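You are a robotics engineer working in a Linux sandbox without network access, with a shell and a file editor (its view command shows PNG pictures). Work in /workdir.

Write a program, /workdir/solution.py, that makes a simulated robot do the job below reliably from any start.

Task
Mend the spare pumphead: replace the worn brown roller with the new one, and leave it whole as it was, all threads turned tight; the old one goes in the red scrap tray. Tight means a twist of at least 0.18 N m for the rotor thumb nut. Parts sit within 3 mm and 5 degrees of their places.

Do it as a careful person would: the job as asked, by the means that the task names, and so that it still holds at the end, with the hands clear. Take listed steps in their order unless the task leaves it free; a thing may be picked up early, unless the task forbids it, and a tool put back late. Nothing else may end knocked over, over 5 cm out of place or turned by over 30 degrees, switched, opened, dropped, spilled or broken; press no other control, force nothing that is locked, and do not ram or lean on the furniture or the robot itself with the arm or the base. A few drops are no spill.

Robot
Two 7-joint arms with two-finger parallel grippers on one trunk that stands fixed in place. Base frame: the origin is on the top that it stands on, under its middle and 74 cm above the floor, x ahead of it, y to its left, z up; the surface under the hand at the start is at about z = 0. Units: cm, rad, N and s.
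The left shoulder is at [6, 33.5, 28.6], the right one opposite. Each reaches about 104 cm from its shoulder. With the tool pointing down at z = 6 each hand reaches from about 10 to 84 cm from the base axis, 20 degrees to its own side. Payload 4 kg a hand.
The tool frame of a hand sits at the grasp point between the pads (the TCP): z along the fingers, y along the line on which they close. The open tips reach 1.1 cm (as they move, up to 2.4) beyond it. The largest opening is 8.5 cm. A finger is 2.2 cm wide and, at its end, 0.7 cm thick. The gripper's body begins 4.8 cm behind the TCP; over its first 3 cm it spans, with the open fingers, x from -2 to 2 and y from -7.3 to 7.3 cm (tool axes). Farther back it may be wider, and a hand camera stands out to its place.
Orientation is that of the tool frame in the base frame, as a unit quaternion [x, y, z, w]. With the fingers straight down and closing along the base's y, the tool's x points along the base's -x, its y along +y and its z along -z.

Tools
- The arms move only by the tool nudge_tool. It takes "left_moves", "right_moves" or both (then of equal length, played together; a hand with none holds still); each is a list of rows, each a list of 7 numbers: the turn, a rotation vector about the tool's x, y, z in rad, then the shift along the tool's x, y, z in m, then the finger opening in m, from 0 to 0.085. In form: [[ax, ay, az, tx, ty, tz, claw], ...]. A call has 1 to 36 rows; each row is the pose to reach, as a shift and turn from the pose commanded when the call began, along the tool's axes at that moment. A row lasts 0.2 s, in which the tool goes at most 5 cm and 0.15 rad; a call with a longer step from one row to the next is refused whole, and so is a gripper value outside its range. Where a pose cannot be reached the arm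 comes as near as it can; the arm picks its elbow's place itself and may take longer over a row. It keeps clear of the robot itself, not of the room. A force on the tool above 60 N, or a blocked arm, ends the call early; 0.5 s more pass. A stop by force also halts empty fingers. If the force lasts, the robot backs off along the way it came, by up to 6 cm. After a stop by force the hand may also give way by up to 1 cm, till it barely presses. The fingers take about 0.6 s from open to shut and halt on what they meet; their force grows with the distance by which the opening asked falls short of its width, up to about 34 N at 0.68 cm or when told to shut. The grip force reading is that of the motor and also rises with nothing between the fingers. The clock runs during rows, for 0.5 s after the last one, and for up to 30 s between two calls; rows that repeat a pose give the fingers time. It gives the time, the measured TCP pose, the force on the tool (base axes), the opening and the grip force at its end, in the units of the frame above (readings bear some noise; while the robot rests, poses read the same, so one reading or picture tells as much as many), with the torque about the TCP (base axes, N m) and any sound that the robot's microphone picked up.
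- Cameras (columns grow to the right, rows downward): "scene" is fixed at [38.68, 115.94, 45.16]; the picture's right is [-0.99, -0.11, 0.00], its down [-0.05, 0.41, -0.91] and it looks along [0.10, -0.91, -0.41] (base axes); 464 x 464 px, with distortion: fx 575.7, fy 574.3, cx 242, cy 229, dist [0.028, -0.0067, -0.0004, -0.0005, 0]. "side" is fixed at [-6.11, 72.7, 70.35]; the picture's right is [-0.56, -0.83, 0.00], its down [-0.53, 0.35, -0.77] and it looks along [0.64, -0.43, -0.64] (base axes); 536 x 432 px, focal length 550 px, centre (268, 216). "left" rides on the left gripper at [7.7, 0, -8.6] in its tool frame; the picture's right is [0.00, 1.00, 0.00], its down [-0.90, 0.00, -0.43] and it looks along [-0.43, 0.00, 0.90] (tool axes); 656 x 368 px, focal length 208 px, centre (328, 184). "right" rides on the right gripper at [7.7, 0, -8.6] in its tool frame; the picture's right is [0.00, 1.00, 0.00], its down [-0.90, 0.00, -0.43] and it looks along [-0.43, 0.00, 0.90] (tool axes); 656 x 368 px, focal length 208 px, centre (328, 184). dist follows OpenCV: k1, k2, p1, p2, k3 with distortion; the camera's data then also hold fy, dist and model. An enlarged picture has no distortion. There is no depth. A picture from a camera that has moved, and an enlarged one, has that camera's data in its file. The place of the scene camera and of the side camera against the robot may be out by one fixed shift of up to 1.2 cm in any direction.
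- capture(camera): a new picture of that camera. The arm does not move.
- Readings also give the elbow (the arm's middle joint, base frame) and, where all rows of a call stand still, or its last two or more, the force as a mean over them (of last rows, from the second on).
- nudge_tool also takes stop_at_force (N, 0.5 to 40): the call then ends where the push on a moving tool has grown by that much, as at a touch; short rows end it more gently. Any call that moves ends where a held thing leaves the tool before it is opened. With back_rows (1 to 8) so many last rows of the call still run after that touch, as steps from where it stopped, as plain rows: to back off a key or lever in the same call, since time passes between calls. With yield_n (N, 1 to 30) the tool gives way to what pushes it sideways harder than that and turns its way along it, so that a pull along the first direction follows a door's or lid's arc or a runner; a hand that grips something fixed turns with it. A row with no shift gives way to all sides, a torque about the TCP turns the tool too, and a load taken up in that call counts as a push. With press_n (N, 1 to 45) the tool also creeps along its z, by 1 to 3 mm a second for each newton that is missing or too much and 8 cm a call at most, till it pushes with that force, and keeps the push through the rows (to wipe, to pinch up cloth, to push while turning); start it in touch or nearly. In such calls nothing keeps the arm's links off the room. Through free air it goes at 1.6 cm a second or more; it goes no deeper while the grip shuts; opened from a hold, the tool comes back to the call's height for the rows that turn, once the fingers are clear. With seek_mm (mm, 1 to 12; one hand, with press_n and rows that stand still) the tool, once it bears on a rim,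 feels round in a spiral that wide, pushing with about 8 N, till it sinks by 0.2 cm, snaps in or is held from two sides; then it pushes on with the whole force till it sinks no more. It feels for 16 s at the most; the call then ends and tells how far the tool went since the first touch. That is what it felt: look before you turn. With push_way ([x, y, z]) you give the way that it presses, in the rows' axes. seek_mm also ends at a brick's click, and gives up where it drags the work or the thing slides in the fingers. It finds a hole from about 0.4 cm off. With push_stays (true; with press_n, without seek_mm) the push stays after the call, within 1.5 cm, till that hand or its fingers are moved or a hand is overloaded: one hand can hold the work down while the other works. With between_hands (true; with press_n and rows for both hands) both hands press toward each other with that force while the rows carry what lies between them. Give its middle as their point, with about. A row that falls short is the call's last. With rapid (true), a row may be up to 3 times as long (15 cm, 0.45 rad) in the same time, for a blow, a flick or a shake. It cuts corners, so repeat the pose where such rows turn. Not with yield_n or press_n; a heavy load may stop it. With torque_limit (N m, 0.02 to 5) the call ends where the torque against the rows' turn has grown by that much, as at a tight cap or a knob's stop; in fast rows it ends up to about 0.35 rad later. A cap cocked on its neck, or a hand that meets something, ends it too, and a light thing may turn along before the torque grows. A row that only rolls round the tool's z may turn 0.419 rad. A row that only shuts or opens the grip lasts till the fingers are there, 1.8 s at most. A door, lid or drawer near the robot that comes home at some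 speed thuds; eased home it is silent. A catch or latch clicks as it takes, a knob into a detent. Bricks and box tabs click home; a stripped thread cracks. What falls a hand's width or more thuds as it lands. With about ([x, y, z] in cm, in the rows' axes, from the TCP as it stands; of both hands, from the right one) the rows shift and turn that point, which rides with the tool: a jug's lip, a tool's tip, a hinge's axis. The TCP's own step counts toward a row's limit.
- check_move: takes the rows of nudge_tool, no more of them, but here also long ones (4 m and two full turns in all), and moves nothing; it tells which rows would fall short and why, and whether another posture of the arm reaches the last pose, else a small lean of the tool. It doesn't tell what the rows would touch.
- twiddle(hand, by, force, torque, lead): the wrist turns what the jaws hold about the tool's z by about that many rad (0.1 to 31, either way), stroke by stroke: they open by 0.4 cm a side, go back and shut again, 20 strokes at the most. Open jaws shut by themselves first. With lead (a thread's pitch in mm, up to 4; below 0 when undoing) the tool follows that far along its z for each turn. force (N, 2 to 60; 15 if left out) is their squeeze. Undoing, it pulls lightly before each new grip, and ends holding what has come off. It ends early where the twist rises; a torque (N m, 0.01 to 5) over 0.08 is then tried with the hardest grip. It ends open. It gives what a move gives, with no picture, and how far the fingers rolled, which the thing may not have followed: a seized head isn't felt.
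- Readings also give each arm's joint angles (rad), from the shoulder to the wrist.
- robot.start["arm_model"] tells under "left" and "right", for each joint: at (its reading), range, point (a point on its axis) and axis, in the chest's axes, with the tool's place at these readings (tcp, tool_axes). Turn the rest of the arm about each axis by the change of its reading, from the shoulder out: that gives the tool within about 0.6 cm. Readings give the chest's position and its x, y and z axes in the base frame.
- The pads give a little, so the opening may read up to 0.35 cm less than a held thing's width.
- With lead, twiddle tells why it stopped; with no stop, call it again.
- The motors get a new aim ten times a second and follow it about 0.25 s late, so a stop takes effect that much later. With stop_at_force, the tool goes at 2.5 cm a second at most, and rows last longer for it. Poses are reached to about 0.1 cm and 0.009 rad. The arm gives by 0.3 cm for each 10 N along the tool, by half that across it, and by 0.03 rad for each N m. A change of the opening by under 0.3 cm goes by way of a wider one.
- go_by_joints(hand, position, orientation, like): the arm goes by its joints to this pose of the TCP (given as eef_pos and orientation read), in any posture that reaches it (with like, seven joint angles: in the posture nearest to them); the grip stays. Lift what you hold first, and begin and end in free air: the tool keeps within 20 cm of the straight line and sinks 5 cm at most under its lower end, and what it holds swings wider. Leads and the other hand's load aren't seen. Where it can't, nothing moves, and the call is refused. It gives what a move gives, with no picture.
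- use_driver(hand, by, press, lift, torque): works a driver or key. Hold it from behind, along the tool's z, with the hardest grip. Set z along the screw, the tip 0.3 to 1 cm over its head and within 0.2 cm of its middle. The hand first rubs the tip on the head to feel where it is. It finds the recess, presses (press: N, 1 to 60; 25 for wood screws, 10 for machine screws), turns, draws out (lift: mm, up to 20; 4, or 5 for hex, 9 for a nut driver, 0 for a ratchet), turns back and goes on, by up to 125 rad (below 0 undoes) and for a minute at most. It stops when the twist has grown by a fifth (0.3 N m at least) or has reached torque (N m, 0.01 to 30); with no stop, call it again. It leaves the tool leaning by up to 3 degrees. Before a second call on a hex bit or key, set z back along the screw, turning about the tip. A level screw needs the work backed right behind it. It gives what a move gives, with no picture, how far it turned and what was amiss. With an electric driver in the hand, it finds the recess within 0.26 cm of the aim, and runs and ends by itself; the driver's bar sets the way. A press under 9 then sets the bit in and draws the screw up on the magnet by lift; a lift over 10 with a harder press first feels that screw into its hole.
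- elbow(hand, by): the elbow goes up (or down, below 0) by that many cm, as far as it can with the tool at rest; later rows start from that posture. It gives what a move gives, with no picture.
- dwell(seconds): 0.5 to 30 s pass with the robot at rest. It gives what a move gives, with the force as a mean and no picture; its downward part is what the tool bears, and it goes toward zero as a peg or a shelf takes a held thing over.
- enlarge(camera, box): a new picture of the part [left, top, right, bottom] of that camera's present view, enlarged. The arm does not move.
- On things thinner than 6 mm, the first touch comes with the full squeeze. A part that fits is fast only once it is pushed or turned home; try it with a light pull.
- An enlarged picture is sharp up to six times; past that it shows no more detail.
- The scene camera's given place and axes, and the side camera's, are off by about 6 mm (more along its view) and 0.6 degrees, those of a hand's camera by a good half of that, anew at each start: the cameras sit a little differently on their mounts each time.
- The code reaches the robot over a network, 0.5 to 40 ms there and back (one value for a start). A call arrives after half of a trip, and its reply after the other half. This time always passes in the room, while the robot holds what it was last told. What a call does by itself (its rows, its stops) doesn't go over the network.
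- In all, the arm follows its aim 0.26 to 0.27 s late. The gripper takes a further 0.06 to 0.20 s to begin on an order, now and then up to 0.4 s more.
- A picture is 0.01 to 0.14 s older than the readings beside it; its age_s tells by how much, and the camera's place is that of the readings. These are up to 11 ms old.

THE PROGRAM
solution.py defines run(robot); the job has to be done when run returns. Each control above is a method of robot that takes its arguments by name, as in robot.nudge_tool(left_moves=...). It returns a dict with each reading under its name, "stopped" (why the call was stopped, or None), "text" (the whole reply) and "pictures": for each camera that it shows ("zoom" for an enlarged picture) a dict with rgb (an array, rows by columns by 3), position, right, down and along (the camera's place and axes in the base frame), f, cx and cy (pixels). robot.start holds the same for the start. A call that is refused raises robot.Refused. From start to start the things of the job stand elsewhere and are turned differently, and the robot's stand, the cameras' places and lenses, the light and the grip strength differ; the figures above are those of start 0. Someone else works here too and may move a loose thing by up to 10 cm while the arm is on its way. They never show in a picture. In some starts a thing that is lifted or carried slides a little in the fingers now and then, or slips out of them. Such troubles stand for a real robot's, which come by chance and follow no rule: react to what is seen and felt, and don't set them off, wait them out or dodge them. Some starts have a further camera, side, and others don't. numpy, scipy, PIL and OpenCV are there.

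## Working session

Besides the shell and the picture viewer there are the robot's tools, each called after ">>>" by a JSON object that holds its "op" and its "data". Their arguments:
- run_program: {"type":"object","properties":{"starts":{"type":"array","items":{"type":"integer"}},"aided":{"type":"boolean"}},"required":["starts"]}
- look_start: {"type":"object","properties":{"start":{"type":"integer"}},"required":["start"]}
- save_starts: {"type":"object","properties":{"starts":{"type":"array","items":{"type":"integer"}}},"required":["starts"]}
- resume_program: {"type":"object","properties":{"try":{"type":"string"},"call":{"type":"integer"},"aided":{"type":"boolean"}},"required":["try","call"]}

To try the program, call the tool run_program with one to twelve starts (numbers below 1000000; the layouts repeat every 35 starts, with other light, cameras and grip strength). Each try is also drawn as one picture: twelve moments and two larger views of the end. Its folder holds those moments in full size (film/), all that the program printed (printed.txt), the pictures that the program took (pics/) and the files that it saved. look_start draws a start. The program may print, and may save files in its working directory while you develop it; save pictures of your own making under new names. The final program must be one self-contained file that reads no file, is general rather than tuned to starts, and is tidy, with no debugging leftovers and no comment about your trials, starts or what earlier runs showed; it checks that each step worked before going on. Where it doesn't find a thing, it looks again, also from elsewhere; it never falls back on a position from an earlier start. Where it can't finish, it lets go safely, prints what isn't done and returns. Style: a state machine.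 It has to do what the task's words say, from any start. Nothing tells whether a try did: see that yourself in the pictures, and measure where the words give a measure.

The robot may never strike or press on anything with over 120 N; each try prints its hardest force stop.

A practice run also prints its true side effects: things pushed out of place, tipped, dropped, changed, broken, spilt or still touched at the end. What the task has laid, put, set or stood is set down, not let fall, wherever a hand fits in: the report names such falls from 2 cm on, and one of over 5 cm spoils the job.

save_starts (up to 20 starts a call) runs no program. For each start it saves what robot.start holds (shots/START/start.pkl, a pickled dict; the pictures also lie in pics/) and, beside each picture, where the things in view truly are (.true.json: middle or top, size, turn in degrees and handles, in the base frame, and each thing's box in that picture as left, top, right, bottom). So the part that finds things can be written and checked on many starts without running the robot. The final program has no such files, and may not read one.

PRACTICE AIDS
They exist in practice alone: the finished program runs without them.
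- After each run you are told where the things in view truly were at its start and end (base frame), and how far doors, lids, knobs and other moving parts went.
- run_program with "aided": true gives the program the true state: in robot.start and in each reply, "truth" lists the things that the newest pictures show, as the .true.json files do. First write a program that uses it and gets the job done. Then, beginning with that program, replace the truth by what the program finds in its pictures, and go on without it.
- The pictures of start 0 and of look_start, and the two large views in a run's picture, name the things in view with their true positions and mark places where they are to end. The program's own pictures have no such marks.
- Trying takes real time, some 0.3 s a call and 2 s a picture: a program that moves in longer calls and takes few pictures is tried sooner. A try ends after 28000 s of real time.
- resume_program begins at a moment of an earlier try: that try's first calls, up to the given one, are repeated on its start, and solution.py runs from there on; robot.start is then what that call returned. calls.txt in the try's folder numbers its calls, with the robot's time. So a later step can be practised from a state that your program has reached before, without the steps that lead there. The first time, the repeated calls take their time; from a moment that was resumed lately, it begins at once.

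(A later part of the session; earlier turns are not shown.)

View /workdir/view/a.png

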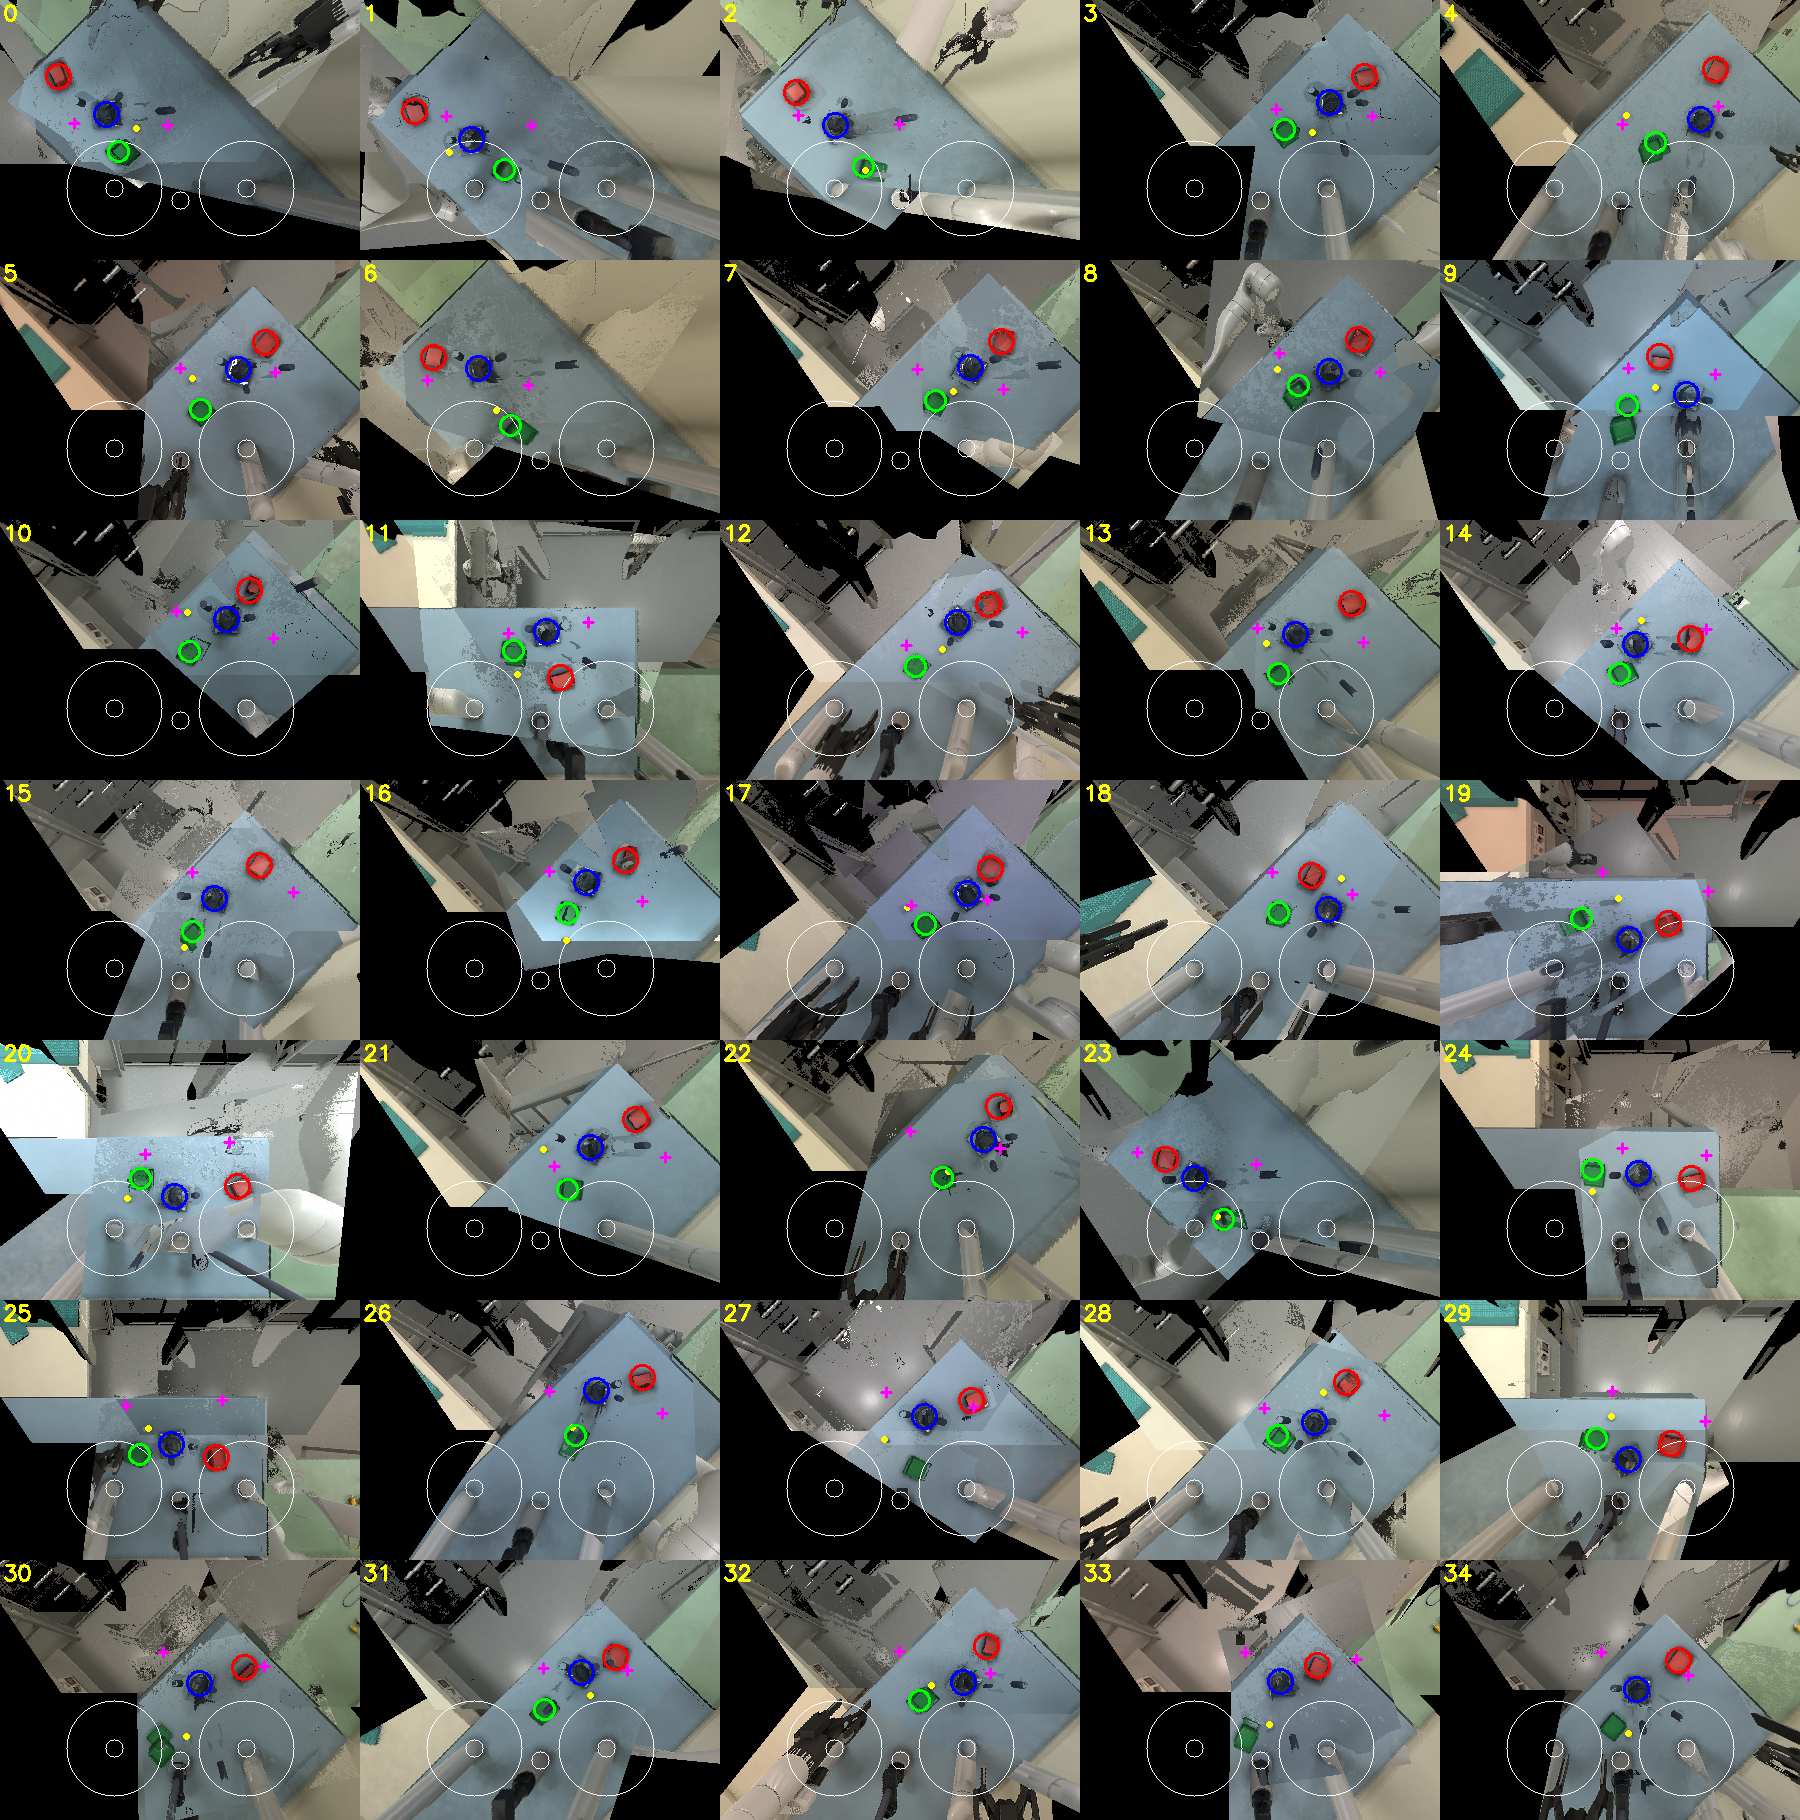

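```bash
cd /workdir; cat > solution.py <<'EOF'
import numpy as np, cv2, pickle, time
from scipy.spatial.transform import Rotation as Rot

def wrap(a): return (a+np.pi) % (2*np.pi)-np.pi
def down(yaw): return Rot.from_euler('z', yaw).as_matrix() @ np.diag([-1., 1., -1.])
LOG = []
class Hand:
    def __init__(s, robot, side):
        s.r = robot; s.side = side; s.last = robot.start; s.gap = 8.5
        m = robot.start['arm_model'][side]
        s.base = np.array(m['point'][0][:2]); s.sign = -np.sign(np.dot(m['axis'][6], m['tool_axes'][2]))
        s.ap, s.aR = s.p, s.R
    @property
    def p(s): return np.array(s.last[s.side+'_eef_pos'], float)
    @property
    def R(s): return Rot.from_quat(s.last[s.side+'_orientation']).as_matrix()
    def az(s, p): return np.arctan2(p[1]-s.base[1], p[0]-s.base[0])
    def yaw(s):
        y = np.arctan2(-s.aR[0,1], s.aR[1,1]); g = s.az(s.ap)+np.pi+s.sign*s.last[s.side+'_joint angles'][6]
        return g+wrap(y-g)
    def rows(s, p, yaw, step):
        y0 = s.yaw(); y1 = s.az(p)+np.pi+wrap(yaw-s.az(p)-np.pi)
        n = int(max(1, np.ceil(np.linalg.norm(p-s.ap)/step), np.ceil(abs(y1-y0)/0.14)))
        return [(s.ap+(p-s.ap)*k/n, down(y0+(y1-y0)*k/n)) for k in range(1, n+1)]
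    def enc(s, path): return [[*map(float, Rot.from_matrix(s.aR.T@R).as_rotvec()), *map(float, s.aR.T@(p-s.ap)/100), s.gap/100] for p, R in path]
    def move(s, p, yaw=None, step=4.5, **kw):
        p = np.array(p, float); path = s.rows(p, s.yaw() if yaw is None else yaw, step)
        for k in range(0, len(path), 21):
            part = path[k:k+21]
            s.last = s.r.nudge_tool(**{s.side+'_moves': s.enc(part)}, **kw)
            tp, tR = part[-1]
            e = s.p-tp; er = Rot.from_matrix(s.R@tR.T).as_rotvec()
            print(s.side, s.last['time'], 'to', np.round(tp,1), 'err', np.round(e,2), np.round(er,3), 'j', np.round(s.last[s.side+'_joint angles'],2), 'el', s.last[s.side+'_elbow'], (s.last['stopped'] or '')[:150])
            if s.last['stopped']:
                s.ap, s.aR = s.p, s.R; return
            s.ap = tp+0.5*e; s.aR = Rot.from_rotvec(0.4*er).as_matrix()@tR
    def cap(s, tag):
        r = s.r.capture(camera=s.side); LOG.append((tag, s.side, r))
    def zoom(s, tag, pt, half):
        R = s.R; c = dict(position=s.p+R@[7.7,0,-8.6], right=R@[0,1,0], down=R@[-.9026,0,-.4305], along=R@[-.4305,0,.9026], f=208.2, cx=328, cy=184)
        v = np.array(pt)-c['position']; z = v@c['along']
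        u = c['cx']+c['f']*(v@c['right'])/z; w = c['cy']+c['f']*(v@c['down'])/z; h = c['f']*half/z
        r = s.r.enlarge(camera=s.side, box=[int(u-h), int(max(0,w-h)), int(u+h), int(w+h)]); LOG.append((tag, s.side, r))
def truth(name):
    for tag, side, r in LOG:
        for t in r['truth']:
            if t['name'] == name and 'centre' in t: return np.array(t['centre'])
def run(robot):
    t0 = time.time()
    LOG.append(('start', None, robot.start))
    H = [Hand(robot, k) for k in ('left', 'right')]
    for h in H:
        a = h.az(h.p); h.move([*(h.base+30*np.array([np.cos(a), np.sin(a)])), 51])
    for h in H: h.cap('park')
    P = truth('spare pumphead'); P[2] = 0; T = truth('red scrap tray'); N = truth('new roller')
    def cost(h):
        d = [np.linalg.norm(x[:2]-h.base) for x in (P, T, N)]
        return sum(w*(max(0, 27-x)+2*max(0, x-66)) for w, x in zip((5, 2, 0.3), d))+0.02*abs(d[0]-45)
    h = min(H, key=cost); az = h.az(P)
    y0 = h.yaw(); sg = np.sign(y0-h.az(h.p)-np.pi)
    for rel in (2.0*sg, 0, -2.0*sg):
        h.move(P+[0,0,27], az+np.pi+rel); h.cap('high'); h.zoom('highz', P+[0,0,4], 10)
    for rel in (-2.0*sg, 0):
        h.move(P+[0,0,17], az+np.pi+rel); h.zoom('lowz', P+[0,0,4], 9)
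    h.gap = 5
    h.move(P+[0,0,12.7], step=1.5); h.move(P+[0,0,12.7]); h.gap = 0; h.move(P+[0,0,12.7]); h.zoom('covergrip', P+[0,0,9], 7)
    h.move(P+[0,0,21.5], step=1.5); h.zoom('coverheld', P+[0,0,16], 8)
    print('real', time.time()-t0)
    h.move(P+[0,0,12.3], step=.5, stop_at_force=3); h.gap = 5; h.move(h.ap); h.move(P+[0,0,20])
    for a in H:
        for rel in (0, 1.5, -1.5):
            rows = a.enc([([N[0], N[1], a.ap[2]], a.aR)][:0]+[(np.array([N[0], N[1], 14]), down(a.az(N)+np.pi+rel)), (np.array([N[0], N[1], 3.5]), down(a.az(N)+np.pi+rel))])
            try:
                r = robot.check_move(**{a.side+'_moves': rows}); print('check', a.side, rel, round(np.linalg.norm(N[:2]-a.base)), {k: v for k, v in r.items() if k != 'truth'})
            except robot.Refused as e: print('refused', e)
    pickle.dump(LOG, open('log.pkl', 'wb'))
    print('real', time.time()-t0)
EOF
```

```text
(no output)
```

>>> {"op": "run_program", "data": {"starts": [1,5,17,20,23,30], "aided": true}}

```text
start 1: the program ran to its end; ended at 31 s after 32 calls; force stops 0; side effects: none; picture: runs/011_start1/film.png
truly, at the start (base frame, cm): spare pumphead middle [30.5, 34.2, 4.2], turned -172.0 degrees; new roller middle [23.8, 45.4, 1.2], turned 15.0 degrees; white roller middle [28.9, 32.9, 4.7], turned -172.0 degrees; white roller middle [32.5, 33.4, 4.7], turned -172.0 degrees; rotor disc middle [30.5, 34.2, 6.3], turned -172.0 degrees; brass collar middle [30.5, 34.2, 7.2], turned -172.0 degrees; rotor thumb nut middle [30.5, 34.2, 8.6], turned -172.0 degrees; clear rotor cover middle [30.5, 34.2, 7.6], turned -172.0 degrees; worn brown roller middle [30.2, 36.3, 4.7], turned -172.0 degrees; red scrap tray top [44.5, 62.6, 0.4], turned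 -160.0 degrees; red scrap tray middle [44.5, 62.6, 1.4], turned -160.0 degrees; green spares tray middle [15.4, 17.9, 0.6], turned -116.0 degrees; flow frame middle [59.7, 45.0, -14.6], turned -135.0 degrees
truly, at the end (base frame, cm): spare pumphead middle [30.5, 34.2, 4.2], turned -172.0 degrees; new roller middle [23.8, 45.4, 1.2], turned 15.0 degrees; white roller middle [28.9, 32.9, 4.7], turned -172.0 degrees; white roller middle [32.5, 33.4, 4.7], turned -172.0 degrees; rotor disc middle [30.5, 34.2, 6.3], turned -172.0 degrees; brass collar middle [30.5, 34.2, 7.2], turned -172.0 degrees; rotor thumb nut middle [30.5, 34.2, 8.6], turned -172.0 degrees; clear rotor cover middle [30.5, 34.2, 7.6], turned -169.0 degrees; worn brown roller middle [30.2, 36.3, 4.7], turned -172.0 degrees; red scrap tray top [44.5, 62.6, 0.4], turned -160.0 degrees; green spares tray middle [15.4, 17.9, 0.6], turned -116.0 degrees; red scrap tray middle [44.5, 62.6, 1.4], turned -160.0 degrees
ould fall short': 'row 2 (row 2: joint 3, 4 at its end (1 is at the shoulder); short by 4.7 cm and 0.0 rad; no clear posture reaches the last pose from here; it does with the tool turned by [-0.14, 0.227, 0.0] rad about the base axes)', 'pictures': {}}
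check left -1.5 22 {'stopped': None, 'text': 'left hand would fall short: row 2 (row 2: joint 4 at its end (1 is at the shoulder); short by 4.3 cm and 0.0 rad; no clear posture reaches the last pose from here; it does with the tool turned by [-0.262, 0.035, 0.0] rad about the base axes)', 'left hand would fall short': 'row 2 (row 2: joint 4 at its end (1 is at the shoulder); short by 4.3 cm and 0.0 rad; no clear posture reaches the last pose from here; it does with the tool turned by [-0.262, 0.035, 0.0] rad about the base axes)', 'pictures': {}}
check right 0 80 {'stopped': None, 'text': 'right hand would fall short: row 1, 2 (row 1: the arm would meet the other arm; short by 22.5 cm and 0.611 rad; no clear posture reaches the last pose from here; it does with the tool turned by [0.506, -0.122, 0.0] rad about the base axes)', 'right hand would fall short': 'row 1, 2 (row 1: the arm would meet the other arm; short by 22.5 cm and 0.611 rad; no clear posture reaches the last pose from here; it does with the tool turned by [0.506, -0.122, 0.0] rad about the base axes)', 'pictures': {}}
check right 1.5 80 {'stopped': None, 'text': 'right hand would fall short: row 1, 2 (row 1: the arm would meet the other arm; short by 20.9 cm and 0.087 rad; no clear posture reaches the last pose from here; it does with the tool turned by [0.506, -0.157, 0.0] rad about the base axes)', 'right hand would fall short': 'row 1, 2 (row 1: the arm would meet the other arm; short by 20.9 cm and 0.087 rad; no clear posture reaches the last pose from here; it does with the tool turned by [0.506, -0.157, 0.0] rad about the base axes)', 'pictures': {}}
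check right -1.5 80 {'stopped': None, 'text': 'right hand would fall short: row 1, 2 (row 1: joint 6, 7 at its end (1 is at the shoulder); short by 27.4 cm and 1.239 rad; no clear posture reaches the last pose from here; it does with the tool turned by [0.524, -0.087, 0.0] rad about the base axes)', 'right hand would fall short': 'row 1, 2 (row 1: joint 6, 7 at its end (1 is at the shoulder); short by 27.4 cm and 1.239 rad; no clear posture reaches the last pose from here; it does with the tool turned by [0.524, -0.087, 0.0] rad about the base axes)', 'pictures': {}}
real 56.675294160842896

start 5: the program ran to its end; ended at 30 s after 32 calls; force stops 0; side effects: none; picture: runs/011_start5/film.png
truly, at the start (base frame, cm): spare pumphead middle [45.3, -29.3, 4.2], turned 164.0 degrees; new roller middle [40.9, -6.0, 1.2], turned -17.0 degrees; white roller middle [43.3, -29.8, 4.7], turned 164.0 degrees; white roller middle [46.8, -30.8, 4.7], turned 164.0 degrees; rotor disc middle [45.3, -29.3, 6.3], turned 164.0 degrees; brass collar middle [45.3, -29.3, 7.2], turned 164.0 degrees; rotor thumb nut middle [45.3, -29.3, 8.6], turned 164.0 degrees; clear rotor cover middle [45.3, -29.3, 7.6], turned 164.0 degrees; worn brown roller middle [45.9, -27.3, 4.7], turned 164.0 degrees; red scrap tray top [58.8, -42.7, 0.4], turned 140.0 degrees; red scrap tray middle [58.8, -42.7, 1.4], turned 140.0 degrees; green spares tray middle [25.3, -10.2, 0.6], turned 135.0 degrees
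truly, at the end (base frame, cm): spare pumphead middle [45.3, -29.3, 4.2], turned 164.0 degrees; new roller middle [40.9, -6.0, 1.2], turned -17.0 degrees; white roller middle [43.3, -29.8, 4.7], turned 164.0 degrees; white roller middle [46.8, -30.8, 4.7], turned 164.0 degrees; rotor disc middle [45.3, -29.3, 6.3], turned 164.0 degrees; brass collar middle [45.3, -29.3, 7.2], turned 164.0 degrees; rotor thumb nut middle [45.3, -29.3, 8.6], turned 164.0 degrees; clear rotor cover middle [45.3, -29.3, 7.6], turned 164.0 degrees; worn brown roller middle [45.9, -27.3, 4.7], turned 164.0 degrees; red scrap tray top [58.8, -42.7, 0.4], turned 140.0 degrees; red scrap tray middle [58.8, -42.7, 1.4], turned 140.0 degrees; green spares tray middle [25.3, -10.2, 0.6], turned 135.0 degrees
09 -0.06  0.05] [-0.003  0.002 -0.002] j [ 0.04  0.37 -0.06  1.89  0.03  0.89  1.97] el [20.97, -33.3, 68.05] 
right 18.1 to [ 45.3 -29.3  17. ] err [0.08 0.15 0.01] [ 0.006  0.    -0.002] j [ 0.39  0.38  0.4   1.9  -0.19  0.9   0.2 ] el [20.83, -27.49, 67.5] 
right 19.3 to [ 45.3 -29.3  12.7] err [ 0.02  0.08 -0.09] [ 0.006  0.    -0.001] j [ 0.36  0.46  0.37  1.96 -0.24  0.77  0.24] el [23.89, -26.81, 66.38] 
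right 20.0 to [ 45.3 -29.3  12.7] err [0.04 0.07 0.04] [-0.004 -0.     0.001] j [ 0.37  0.45  0.38  1.96 -0.23  0.77  0.23] el [23.74, -26.84, 66.02] 
right 21.3 to [ 45.3 -29.3  12.7] err [ 0.06 -0.01  0.06] [-0.004 -0.     0.001] j [ 0.37  0.45  0.38  1.96 -0.23  0.77  0.23] el [23.74, -26.84, 66.02] 
right 23.1 to [ 45.3 -29.3  21.5] err [-0.09 -0.18 -0.03] [-0.004 -0.     0.   ] j [ 0.4   0.31  0.41  1.83 -0.14  1.03  0.15] el [18.2, -28.63, 68.81] 
real 40.75836133956909
right 27.7 to [ 45.3 -29.3  12.3] err [ 0.05 -0.01  0.45] [0. 0. 0.] j [ 0.38  0.46  0.39  1.96 -0.24  0.77  0.25] el [23.67, -26.5, 66.51] stopped in row 19 (right hand): the force on the tool changed by as much as was asked; the commanded pose now lies on the row's line, as far along as 
right 28.6 to [ 45.4 -29.3  12.8] err [0.01 0.09 0.11] [ 0.    -0.002  0.   ] j [ 0.38  0.45  0.39  1.96 -0.24  0.78  0.24] el [23.26, -26.74, 66.28] 
right 29.6 to [ 45.3 -29.3  20. ] err [ 0.07  0.19 -0.07] [ 0.    -0.004  0.   ] j [ 0.42  0.33  0.42  1.85 -0.16  0.99  0.17] el [19.18, -27.76, 68.32] 
check left 0 52 {'stopped': None, 'text': 'every row is in reach', 'every row is in reach': '', 'pictures': {}}
check left 1.5 52 {'stopped': None, 'text': 'left hand would fall short: row 1, 2 (row 1: joint 6, 7 at its end (1 is at the shoulder); short by 11.9 cm and 0.681 rad; another posture of the arm reaches the last pose)', 'left hand would fall short': 'row 1, 2 (row 1: joint 6, 7 at its end (1 is at the shoulder); short by 11.9 cm and 0.681 rad; another posture of the arm reaches the last pose)', 'pictures': {}}
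check left -1.5 52 {'stopped': None, 'text': 'every row is in reach', 'every row is in reach': '', 'pictures': {}}
check right 0 44 {'stopped': None, 'text': 'every row is in reach', 'every row is in reach': '', 'pictures': {}}
check right 1.5 44 {'stopped': None, 'text': 'every row is in reach', 'every row is in reach': '', 'pictures': {}}
check right -1.5 44 {'stopped': None, 'text': 'every row is in reach', 'every row is in reach': '', 'pictures': {}}
real 52.47203516960144

start 17: the program ran to its end; ended at 30 s after 32 calls; force stops 0; side effects: none; picture: runs/011_start17/film.png
truly, at the start (base frame, cm): spare pumphead middle [43.1, -33.5, 4.2], turned 126.0 degrees; new roller middle [36.1, -3.7, 1.2], turned 25.0 degrees; white roller middle [41.1, -32.6, 4.7], turned 126.0 degrees; white roller middle [43.3, -35.6, 4.7], turned 126.0 degrees; rotor disc middle [43.1, -33.5, 6.3], turned 126.0 degrees; brass collar middle [43.1, -33.5, 7.2], turned 126.0 degrees; rotor thumb nut middle [43.1, -33.5, 8.6], turned 126.0 degrees; clear rotor cover middle [43.1, -33.5, 7.6], turned 126.0 degrees; worn brown roller middle [44.8, -32.2, 4.7], turned 126.0 degrees; red scrap tray top [55.9, -45.3, 0.4], turned 156.0 degrees; green spares tray middle [27.7, -12.9, 0.6], turned 128.0 degrees; red scrap tray middle [55.9, -45.3, 1.4], turned 156.0 degrees
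truly, at the end (base frame, cm): spare pumphead middle [43.1, -33.5, 4.2], turned 126.0 degrees; new roller middle [36.1, -3.7, 1.2], turned 25.0 degrees; white roller middle [41.1, -32.6, 4.7], turned 126.0 degrees; white roller middle [43.3, -35.6, 4.7], turned 126.0 degrees; rotor disc middle [43.1, -33.5, 6.3], turned 126.0 degrees; brass collar middle [43.1, -33.5, 7.2], turned 126.0 degrees; rotor thumb nut middle [43.1, -33.5, 8.6], turned 126.0 degrees; clear rotor cover middle [43.1, -33.5, 7.6], turned 126.0 degrees; worn brown roller middle [44.8, -32.3, 4.7], turned 126.0 degrees; red scrap tray top [55.9, -45.3, 0.4], turned 156.0 degrees; red scrap tray middle [55.9, -45.3, 1.4], turned 156.0 degrees; green spares tray middle [27.7, -12.9, 0.6], turned 128.0 degrees
-0.04  0.08] [-0.002  0.004  0.002] j [ 0.17  0.32  0.23  1.96 -0.09  0.87  2.1 ] el [19.36, -31.61, 68.31] 
right 18.2 to [ 43.1 -33.5  17. ] err [ 0.03  0.13 -0.03] [ 0.004 -0.002 -0.005] j [ 0.52  0.37  0.71  1.98 -0.31  0.9   0.33] el [19.8, -26.01, 67.7] 
right 19.4 to [ 43.1 -33.5  12.7] err [-0.12 -0.03 -0.07] [ 0.004 -0.    -0.001] j [ 0.46  0.45  0.65  2.05 -0.39  0.77  0.41] el [22.72, -25.33, 66.45] 
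right 20.1 to [ 43.1 -33.5  12.7] err [0.   0.07 0.06] [-0.004  0.    -0.002] j [ 0.47  0.45  0.65  2.04 -0.38  0.77  0.39] el [22.83, -25.16, 65.87] 
right 21.4 to [ 43.1 -33.5  12.7] err [0.   0.02 0.06] [-0.002 -0.002 -0.001] j [ 0.47  0.45  0.65  2.04 -0.38  0.77  0.4 ] el [22.93, -25.17, 66.19] 
right 23.2 to [ 43.1 -33.5  21.5] err [ 0.2  -0.1   0.14] [ 0.006 -0.002  0.001] j [ 0.54  0.29  0.72  1.9  -0.23  1.03  0.26] el [17.31, -27.01, 68.68] 
real 40.984954595565796
right 27.6 to [ 43.1 -33.5  12.3] err [0.   0.01 0.46] [-0.002  0.    -0.001] j [ 0.47  0.45  0.65  2.04 -0.38  0.77  0.39] el [22.78, -25.09, 66.41] stopped in row 19 (right hand): the force on the tool changed by as much as was asked; the commanded pose now lies on the row's line, as far along as 
right 28.9 to [ 43.1 -33.5  12.8] err [0.   0.02 0.1 ] [-0.002  0.     0.   ] j [ 0.47  0.44  0.65  2.04 -0.38  0.78  0.39] el [22.77, -25.09, 66.52] 
right 29.9 to [ 43.1 -33.5  20. ] err [0.05 0.08 0.09] [0.002 0.002 0.   ] j [ 0.54  0.31  0.71  1.92 -0.25  0.99  0.27] el [17.96, -27.0, 68.51] 
check left 0 47 {'stopped': None, 'text': 'every row is in reach', 'every row is in reach': '', 'pictures': {}}
check left 1.5 47 {'stopped': None, 'text': 'left hand would fall short: row 1, 2 (row 1: joint 6, 7 at its end (1 is at the shoulder); short by 9.2 cm and 0.576 rad; another posture of the arm reaches the last pose)', 'left hand would fall short': 'row 1, 2 (row 1: joint 6, 7 at its end (1 is at the shoulder); short by 9.2 cm and 0.576 rad; another posture of the arm reaches the last pose)', 'pictures': {}}
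check left -1.5 47 {'stopped': None, 'text': 'every row is in reach', 'every row is in reach': '', 'pictures': {}}
check right 0 42 {'stopped': None, 'text': 'every row is in reach', 'every row is in reach': '', 'pictures': {}}
check right 1.5 42 {'stopped': None, 'text': 'every row is in reach', 'every row is in reach': '', 'pictures': {}}
check right -1.5 42 {'stopped': None, 'text': 'every row is in reach', 'every row is in reach': '', 'pictures': {}}
real 54.76728677749634

start 20: the program ran to its end; ended at 30 s after 32 calls; force stops 0; side effects: none; picture: runs/011_start20/film.png
truly, at the start (base frame, cm): spare pumphead middle [21.7, 2.8, 4.2], turned 78.0 degrees; new roller middle [20.6, 26.4, 1.2], turned -89.0 degrees; white roller middle [21.1, 4.8, 4.7], turned 78.0 degrees; white roller middle [20.3, 1.2, 4.7], turned 78.0 degrees; rotor disc middle [21.7, 2.8, 6.3], turned 78.0 degrees; brass collar middle [21.7, 2.8, 7.2], turned 78.0 degrees; rotor thumb nut middle [21.7, 2.8, 8.6], turned 78.0 degrees; clear rotor cover middle [21.7, 2.8, 7.6], turned 78.0 degrees; worn brown roller middle [23.8, 2.3, 4.7], turned 78.0 degrees; red scrap tray top [26.9, -28.9, 0.4], turned 117.0 degrees; green spares tray middle [30.8, 19.6, 0.6], turned 91.0 degrees; red scrap tray middle [26.9, -28.9, 1.4], turned 117.0 degrees
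truly, at the end (base frame, cm): spare pumphead middle [21.7, 2.8, 4.2], turned 78.0 degrees; new roller middle [20.6, 26.4, 1.2], turned -89.0 degrees; white roller middle [21.1, 4.8, 4.7], turned 78.0 degrees; white roller middle [20.3, 1.2, 4.7], turned 78.0 degrees; rotor disc middle [21.7, 2.8, 6.3], turned 78.0 degrees; brass collar middle [21.7, 2.8, 7.2], turned 78.0 degrees; rotor thumb nut middle [21.7, 2.8, 8.6], turned 78.0 degrees; clear rotor cover middle [21.7, 2.8, 7.6], turned 78.0 degrees; worn brown roller middle [23.8, 2.3, 4.7], turned 78.0 degrees; red scrap tray top [26.9, -28.9, 0.4], turned 117.0 degrees; green spares tray middle [30.8, 19.6, 0.6], turned 91.0 degrees; red scrap tray middle [26.9, -28.9, 1.4], turned 117.0 degrees
r); short by 1.6 cm and 0.035 rad; no clear posture reaches the last pose from here; it does with the tool turned by [0.105, 0.244, 0.0] rad about the base axes)', 'pictures': {}}
check left 1.5 16 {'stopped': None, 'text': 'left hand would fall short: row 1, 2 (row 1: joint 4 at its end (1 is at the shoulder); short by 0.6 cm and 0.052 rad; no clear posture reaches the last pose from here; it does with the tool turned by [0.122, 0.227, 0.0] rad about the base axes)', 'left hand would fall short': 'row 1, 2 (row 1: joint 4 at its end (1 is at the shoulder); short by 0.6 cm and 0.052 rad; no clear posture reaches the last pose from here; it does with the tool turned by [0.122, 0.227, 0.0] rad about the base axes)', 'pictures': {}}
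check left -1.5 16 {'stopped': None, 'text': 'left hand would fall short: row 1, 2 (row 1: joint 4 at its end (1 is at the shoulder); short by 1.0 cm and 0.035 rad; no clear posture reaches the last pose from here; it does with the tool turned by [0.087, 0.244, 0.0] rad about the base axes)', 'left hand would fall short': 'row 1, 2 (row 1: joint 4 at its end (1 is at the shoulder); short by 1.0 cm and 0.035 rad; no clear posture reaches the last pose from here; it does with the tool turned by [0.087, 0.244, 0.0] rad about the base axes)', 'pictures': {}}
check right 0 61 {'stopped': None, 'text': 'right hand would fall short: row 1, 2 (row 1: the arm would meet the other arm; short by 42.2 cm and 1.134 rad; another posture of the arm reaches the last pose)', 'right hand would fall short': 'row 1, 2 (row 1: the arm would meet the other arm; short by 42.2 cm and 1.134 rad; another posture of the arm reaches the last pose)', 'pictures': {}}
check right 1.5 61 {'stopped': None, 'text': 'right hand would fall short: row 1, 2 (row 1: the arm would meet the other arm; short by 40.7 cm and 0.192 rad; another posture of the arm reaches the last pose)', 'right hand would fall short': 'row 1, 2 (row 1: the arm would meet the other arm; short by 40.7 cm and 0.192 rad; another posture of the arm reaches the last pose)', 'pictures': {}}
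check right -1.5 61 {'stopped': None, 'text': 'right hand would fall short: row 1, 2 (row 1: the arm would meet the other arm; short by 38.4 cm and 1.71 rad; another posture of the arm reaches the last pose)', 'right hand would fall short': 'row 1, 2 (row 1: the arm would meet the other arm; short by 38.4 cm and 1.71 rad; another posture of the arm reaches the last pose)', 'pictures': {}}
real 57.09474205970764

start 23: the program ran to its end; ended at 32 s after 32 calls; force stops 0; side effects: none; picture: runs/011_start23/film.png
truly, at the start (base frame, cm): spare pumphead middle [30.7, 32.7, 4.2], turned -119.0 degrees; new roller middle [11.9, 21.5, 1.6], turned 15.0 degrees; white roller middle [30.7, 30.6, 4.7], turned -119.0 degrees; white roller middle [32.5, 33.7, 4.7], turned -119.0 degrees; rotor disc middle [30.7, 32.7, 6.3], turned -119.0 degrees; brass collar middle [30.7, 32.7, 7.2], turned -119.0 degrees; rotor thumb nut middle [30.7, 32.7, 8.6], turned -119.0 degrees; clear rotor cover middle [30.7, 32.7, 7.6], turned -119.0 degrees; worn brown roller middle [28.9, 33.7, 4.7], turned -119.0 degrees; red scrap tray top [40.3, 47.3, 0.4], turned -104.0 degrees; red scrap tray middle [40.3, 47.3, 1.4], turned -104.0 degrees; green spares tray middle [10.3, 18.1, 0.6], turned -164.0 degrees
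truly, at the end (base frame, cm): spare pumphead middle [30.7, 32.7, 4.2], turned -119.0 degrees; new roller middle [11.9, 21.5, 1.6], turned 15.0 degrees; white roller middle [30.7, 30.6, 4.7], turned -119.0 degrees; white roller middle [32.5, 33.7, 4.7], turned -119.0 degrees; rotor disc middle [30.7, 32.7, 6.3], turned -119.0 degrees; brass collar middle [30.7, 32.7, 7.2], turned -119.0 degrees; rotor thumb nut middle [30.7, 32.7, 8.6], turned -119.0 degrees; clear rotor cover middle [30.7, 32.7, 7.6], turned -119.0 degrees; worn brown roller middle [28.9, 33.7, 4.7], turned -119.0 degrees; red scrap tray top [40.3, 47.3, 0.4], turned -104.0 degrees; red scrap tray middle [40.3, 47.3, 1.4], turned -104.0 degrees; green spares tray middle [10.3, 18.1, 0.6], turned -164.0 degrees
': {}}
check left 1.5 13 {'stopped': None, 'text': 'left hand would fall short: row 1, 2 (row 1: joint 4 at its end (1 is at the shoulder); short by 8.6 cm and 0.157 rad; no clear posture reaches the last pose from here; it does with the tool turned by [0.489, 0.209, 0.0] rad about the base axes)', 'left hand would fall short': 'row 1, 2 (row 1: joint 4 at its end (1 is at the shoulder); short by 8.6 cm and 0.157 rad; no clear posture reaches the last pose from here; it does with the tool turned by [0.489, 0.209, 0.0] rad about the base axes)', 'pictures': {}}
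check left -1.5 13 {'stopped': None, 'text': 'left hand would fall short: row 1, 2 (row 1: joint 4 at its end (1 is at the shoulder); short by 7.7 cm and 0.855 rad; no clear posture reaches the last pose from here; it does with the tool turned by [0.122, 0.506, 0.0] rad about the base axes)', 'left hand would fall short': 'row 1, 2 (row 1: joint 4 at its end (1 is at the shoulder); short by 7.7 cm and 0.855 rad; no clear posture reaches the last pose from here; it does with the tool turned by [0.122, 0.506, 0.0] rad about the base axes)', 'pictures': {}}
check right 0 55 {'stopped': None, 'text': 'right hand would fall short: row 1, 2 (row 1: the arm would meet the other arm; short by 2.4 cm and 0.087 rad; no clear posture reaches the last pose from here; it does with the tool turned by [0.035, 0.262, 0.0] rad about the base axes)', 'right hand would fall short': 'row 1, 2 (row 1: the arm would meet the other arm; short by 2.4 cm and 0.087 rad; no clear posture reaches the last pose from here; it does with the tool turned by [0.035, 0.262, 0.0] rad about the base axes)', 'pictures': {}}
check right 1.5 55 {'stopped': None, 'text': 'right hand would fall short: row 1, 2 (row 1: the arm would meet the other arm; short by 1.2 cm and 0.0 rad; another posture of the arm reaches the last pose)', 'right hand would fall short': 'row 1, 2 (row 1: the arm would meet the other arm; short by 1.2 cm and 0.0 rad; another posture of the arm reaches the last pose)', 'pictures': {}}
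check right -1.5 55 {'stopped': None, 'text': 'right hand would fall short: row 1, 2 (row 1: joint 6, 7 at its end (1 is at the shoulder); short by 12.9 cm and 0.785 rad; another posture of the arm reaches the last pose)', 'right hand would fall short': 'row 1, 2 (row 1: joint 6, 7 at its end (1 is at the shoulder); short by 12.9 cm and 0.785 rad; another posture of the arm reaches the last pose)', 'pictures': {}}
real 61.529316902160645

start 30: the program ran to its end; ended at 33 s after 32 calls; force stops 0; side effects: none; picture: runs/011_start30/film.png
truly, at the start (base frame, cm): spare pumphead middle [38.2, -9.5, 4.2], turned 78.0 degrees; new roller middle [11.8, -3.4, 1.2], turned 48.0 degrees; white roller middle [37.6, -7.5, 4.7], turned 78.0 degrees; white roller middle [36.8, -11.1, 4.7], turned 78.0 degrees; rotor disc middle [38.2, -9.5, 6.3], turned 78.0 degrees; brass collar middle [38.2, -9.5, 7.2], turned 78.0 degrees; rotor thumb nut middle [38.2, -9.5, 8.6], turned 78.0 degrees; clear rotor cover middle [38.2, -9.5, 7.6], turned 78.0 degrees; worn brown roller middle [40.2, -10.0, 4.7], turned 78.0 degrees; red scrap tray top [46.4, -32.1, 0.4], turned 133.0 degrees; red scrap tray middle [46.4, -32.1, 1.4], turned 133.0 degrees
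truly, at the end (base frame, cm): spare pumphead middle [38.2, -9.5, 4.2], turned 78.0 degrees; new roller middle [11.8, -3.4, 1.2], turned 48.0 degrees; white roller middle [37.6, -7.5, 4.7], turned 78.0 degrees; rotor disc middle [38.2, -9.5, 6.3], turned 78.0 degrees; brass collar middle [38.2, -9.5, 7.2], turned 78.0 degrees; rotor thumb nut middle [38.2, -9.5, 8.6], turned 78.0 degrees; clear rotor cover middle [38.2, -9.5, 7.6], turned 78.0 degrees; worn brown roller middle [40.2, -10.0, 4.7], turned 78.0 degrees; red scrap tray top [46.4, -32.1, 0.4], turned 133.0 degrees; red scrap tray middle [46.4, -32.1, 1.4], turned 133.0 degrees; green spares tray middle [13.6, 10.3, 0.6], turned 136.0 degrees
err [-0.12 -0.18  0.05] [ 0.001 -0.002 -0.   ] j [ 0.74  0.37  0.15  1.89 -0.07  0.89  2.07] el [17.89, -23.04, 67.46] 
right 21.0 to [38.2 -9.5 17. ] err [ 0.1   0.14 -0.02] [ 0.001  0.003 -0.   ] j [ 1.09  0.42  0.63  1.89 -0.31  0.93  0.32] el [14.48, -17.91, 66.9] 
right 22.1 to [38.2 -9.5 12.7] err [-0.02 -0.01 -0.14] [ 0.001  0.004 -0.   ] j [ 1.04  0.49  0.58  1.95 -0.37  0.81  0.38] el [16.66, -15.82, 65.45] 
right 22.8 to [38.2 -9.5 12.7] err [-0.02  0.   -0.12] [ 0.001  0.003 -0.   ] j [ 1.04  0.49  0.58  1.95 -0.37  0.81  0.38] el [16.66, -15.82, 65.45] 
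right 24.1 to [38.2 -9.5 12.7] err [ 0.03 -0.01  0.02] [-0.003 -0.003 -0.   ] j [ 1.05  0.49  0.59  1.95 -0.36  0.81  0.36] el [16.5, -15.95, 65.6] 
right 25.8 to [38.2 -9.5 21.5] err [-0.01 -0.15  0.11] [-0.003 -0.003 -0.   ] j [ 1.13  0.35  0.67  1.82 -0.24  1.06  0.26] el [12.9, -19.95, 67.93] 
real 43.48619079589844
right 30.4 to [38.2 -9.5 12.3] err [0.03 0.   0.42] [-0.003 -0.003 -0.002] j [ 1.06  0.49  0.6   1.95 -0.38  0.81  0.38] el [16.63, -15.75, 65.59] stopped in row 19 (right hand): the force on the tool changed by as much as was asked; the commanded pose now lies on the row's line, as far along as 
right 31.6 to [38.2 -9.5 12.7] err [-0.03  0.09  0.1 ] [ 0.006 -0.     0.   ] j [ 1.06  0.49  0.6   1.95 -0.38  0.81  0.38] el [16.48, -16.24, 65.75] 
right 32.5 to [38.2 -9.5 20. ] err [-0.12  0.07  0.09] [ 0.004  0.001 -0.   ] j [ 1.11  0.36  0.65  1.84 -0.26  1.02  0.27] el [13.33, -19.58, 67.75] 
check left 0 37 {'stopped': None, 'text': 'every row is in reach', 'every row is in reach': '', 'pictures': {}}
check left 1.5 37 {'stopped': None, 'text': 'left hand would fall short: row 1, 2 (row 1: joint 6, 7 at its end (1 is at the shoulder); short by 5.6 cm and 0.367 rad; another posture of the arm reaches the last pose)', 'left hand would fall short': 'row 1, 2 (row 1: joint 6, 7 at its end (1 is at the shoulder); short by 5.6 cm and 0.367 rad; another posture of the arm reaches the last pose)', 'pictures': {}}
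check left -1.5 37 {'stopped': None, 'text': 'every row is in reach', 'every row is in reach': '', 'pictures': {}}
check right 0 30 {'stopped': None, 'text': 'every row is in reach', 'every row is in reach': '', 'pictures': {}}
check right 1.5 30 {'stopped': None, 'text': 'every row is in reach', 'every row is in reach': '', 'pictures': {}}
check right -1.5 30 {'stopped': None, 'text': 'every row is in reach', 'every row is in reach': '', 'pictures': {}}
real 58.40419149398804
```

```bash
cd /workdir; ls -l --time-style=full-iso runs/01[1-6]*/printed.txt; grep real runs/01[1-6]*/printed.txt
```

```text
-rw-r--r-- 1 agent agent 5594 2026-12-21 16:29:37.091828321 +0000 runs/011_start1/printed.txt
-rw-r--r-- 1 agent agent 3302 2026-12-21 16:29:05.607827236 +0000 runs/011_start17/printed.txt
-rw-r--r-- 1 agent agent 5125 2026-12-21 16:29:08.603827339 +0000 runs/011_start20/printed.txt
-rw-r--r-- 1 agent agent 5283 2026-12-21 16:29:12.011827457 +0000 runs/011_start23/printed.txt
-rw-r--r-- 1 agent agent 3267 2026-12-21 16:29:09.819827381 +0000 runs/011_start30/printed.txt
-rw-r--r-- 1 agent agent 3299 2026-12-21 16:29:33.019828181 +0000 runs/011_start5/printed.txt
runs/011_start1/printed.txt:real 41.921364545822144
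runs/011_start1/printed.txt:real 56.675294160842896
runs/011_start17/printed.txt:real 40.984954595565796
runs/011_start17/printed.txt:real 54.76728677749634
runs/011_start20/printed.txt:real 39.89168453216553
runs/011_start20/printed.txt:real 57.09474205970764
runs/011_start23/printed.txt:real 44.39965867996216
runs/011_start23/printed.txt:real 61.529316902160645
runs/011_start30/printed.txt:real 43.48619079589844
runs/011_start30/printed.txt:real 58.40419149398804
runs/011_start5/printed.txt:real 40.75836133956909
runs/011_start5/printed.txt:real 52.47203516960144
```

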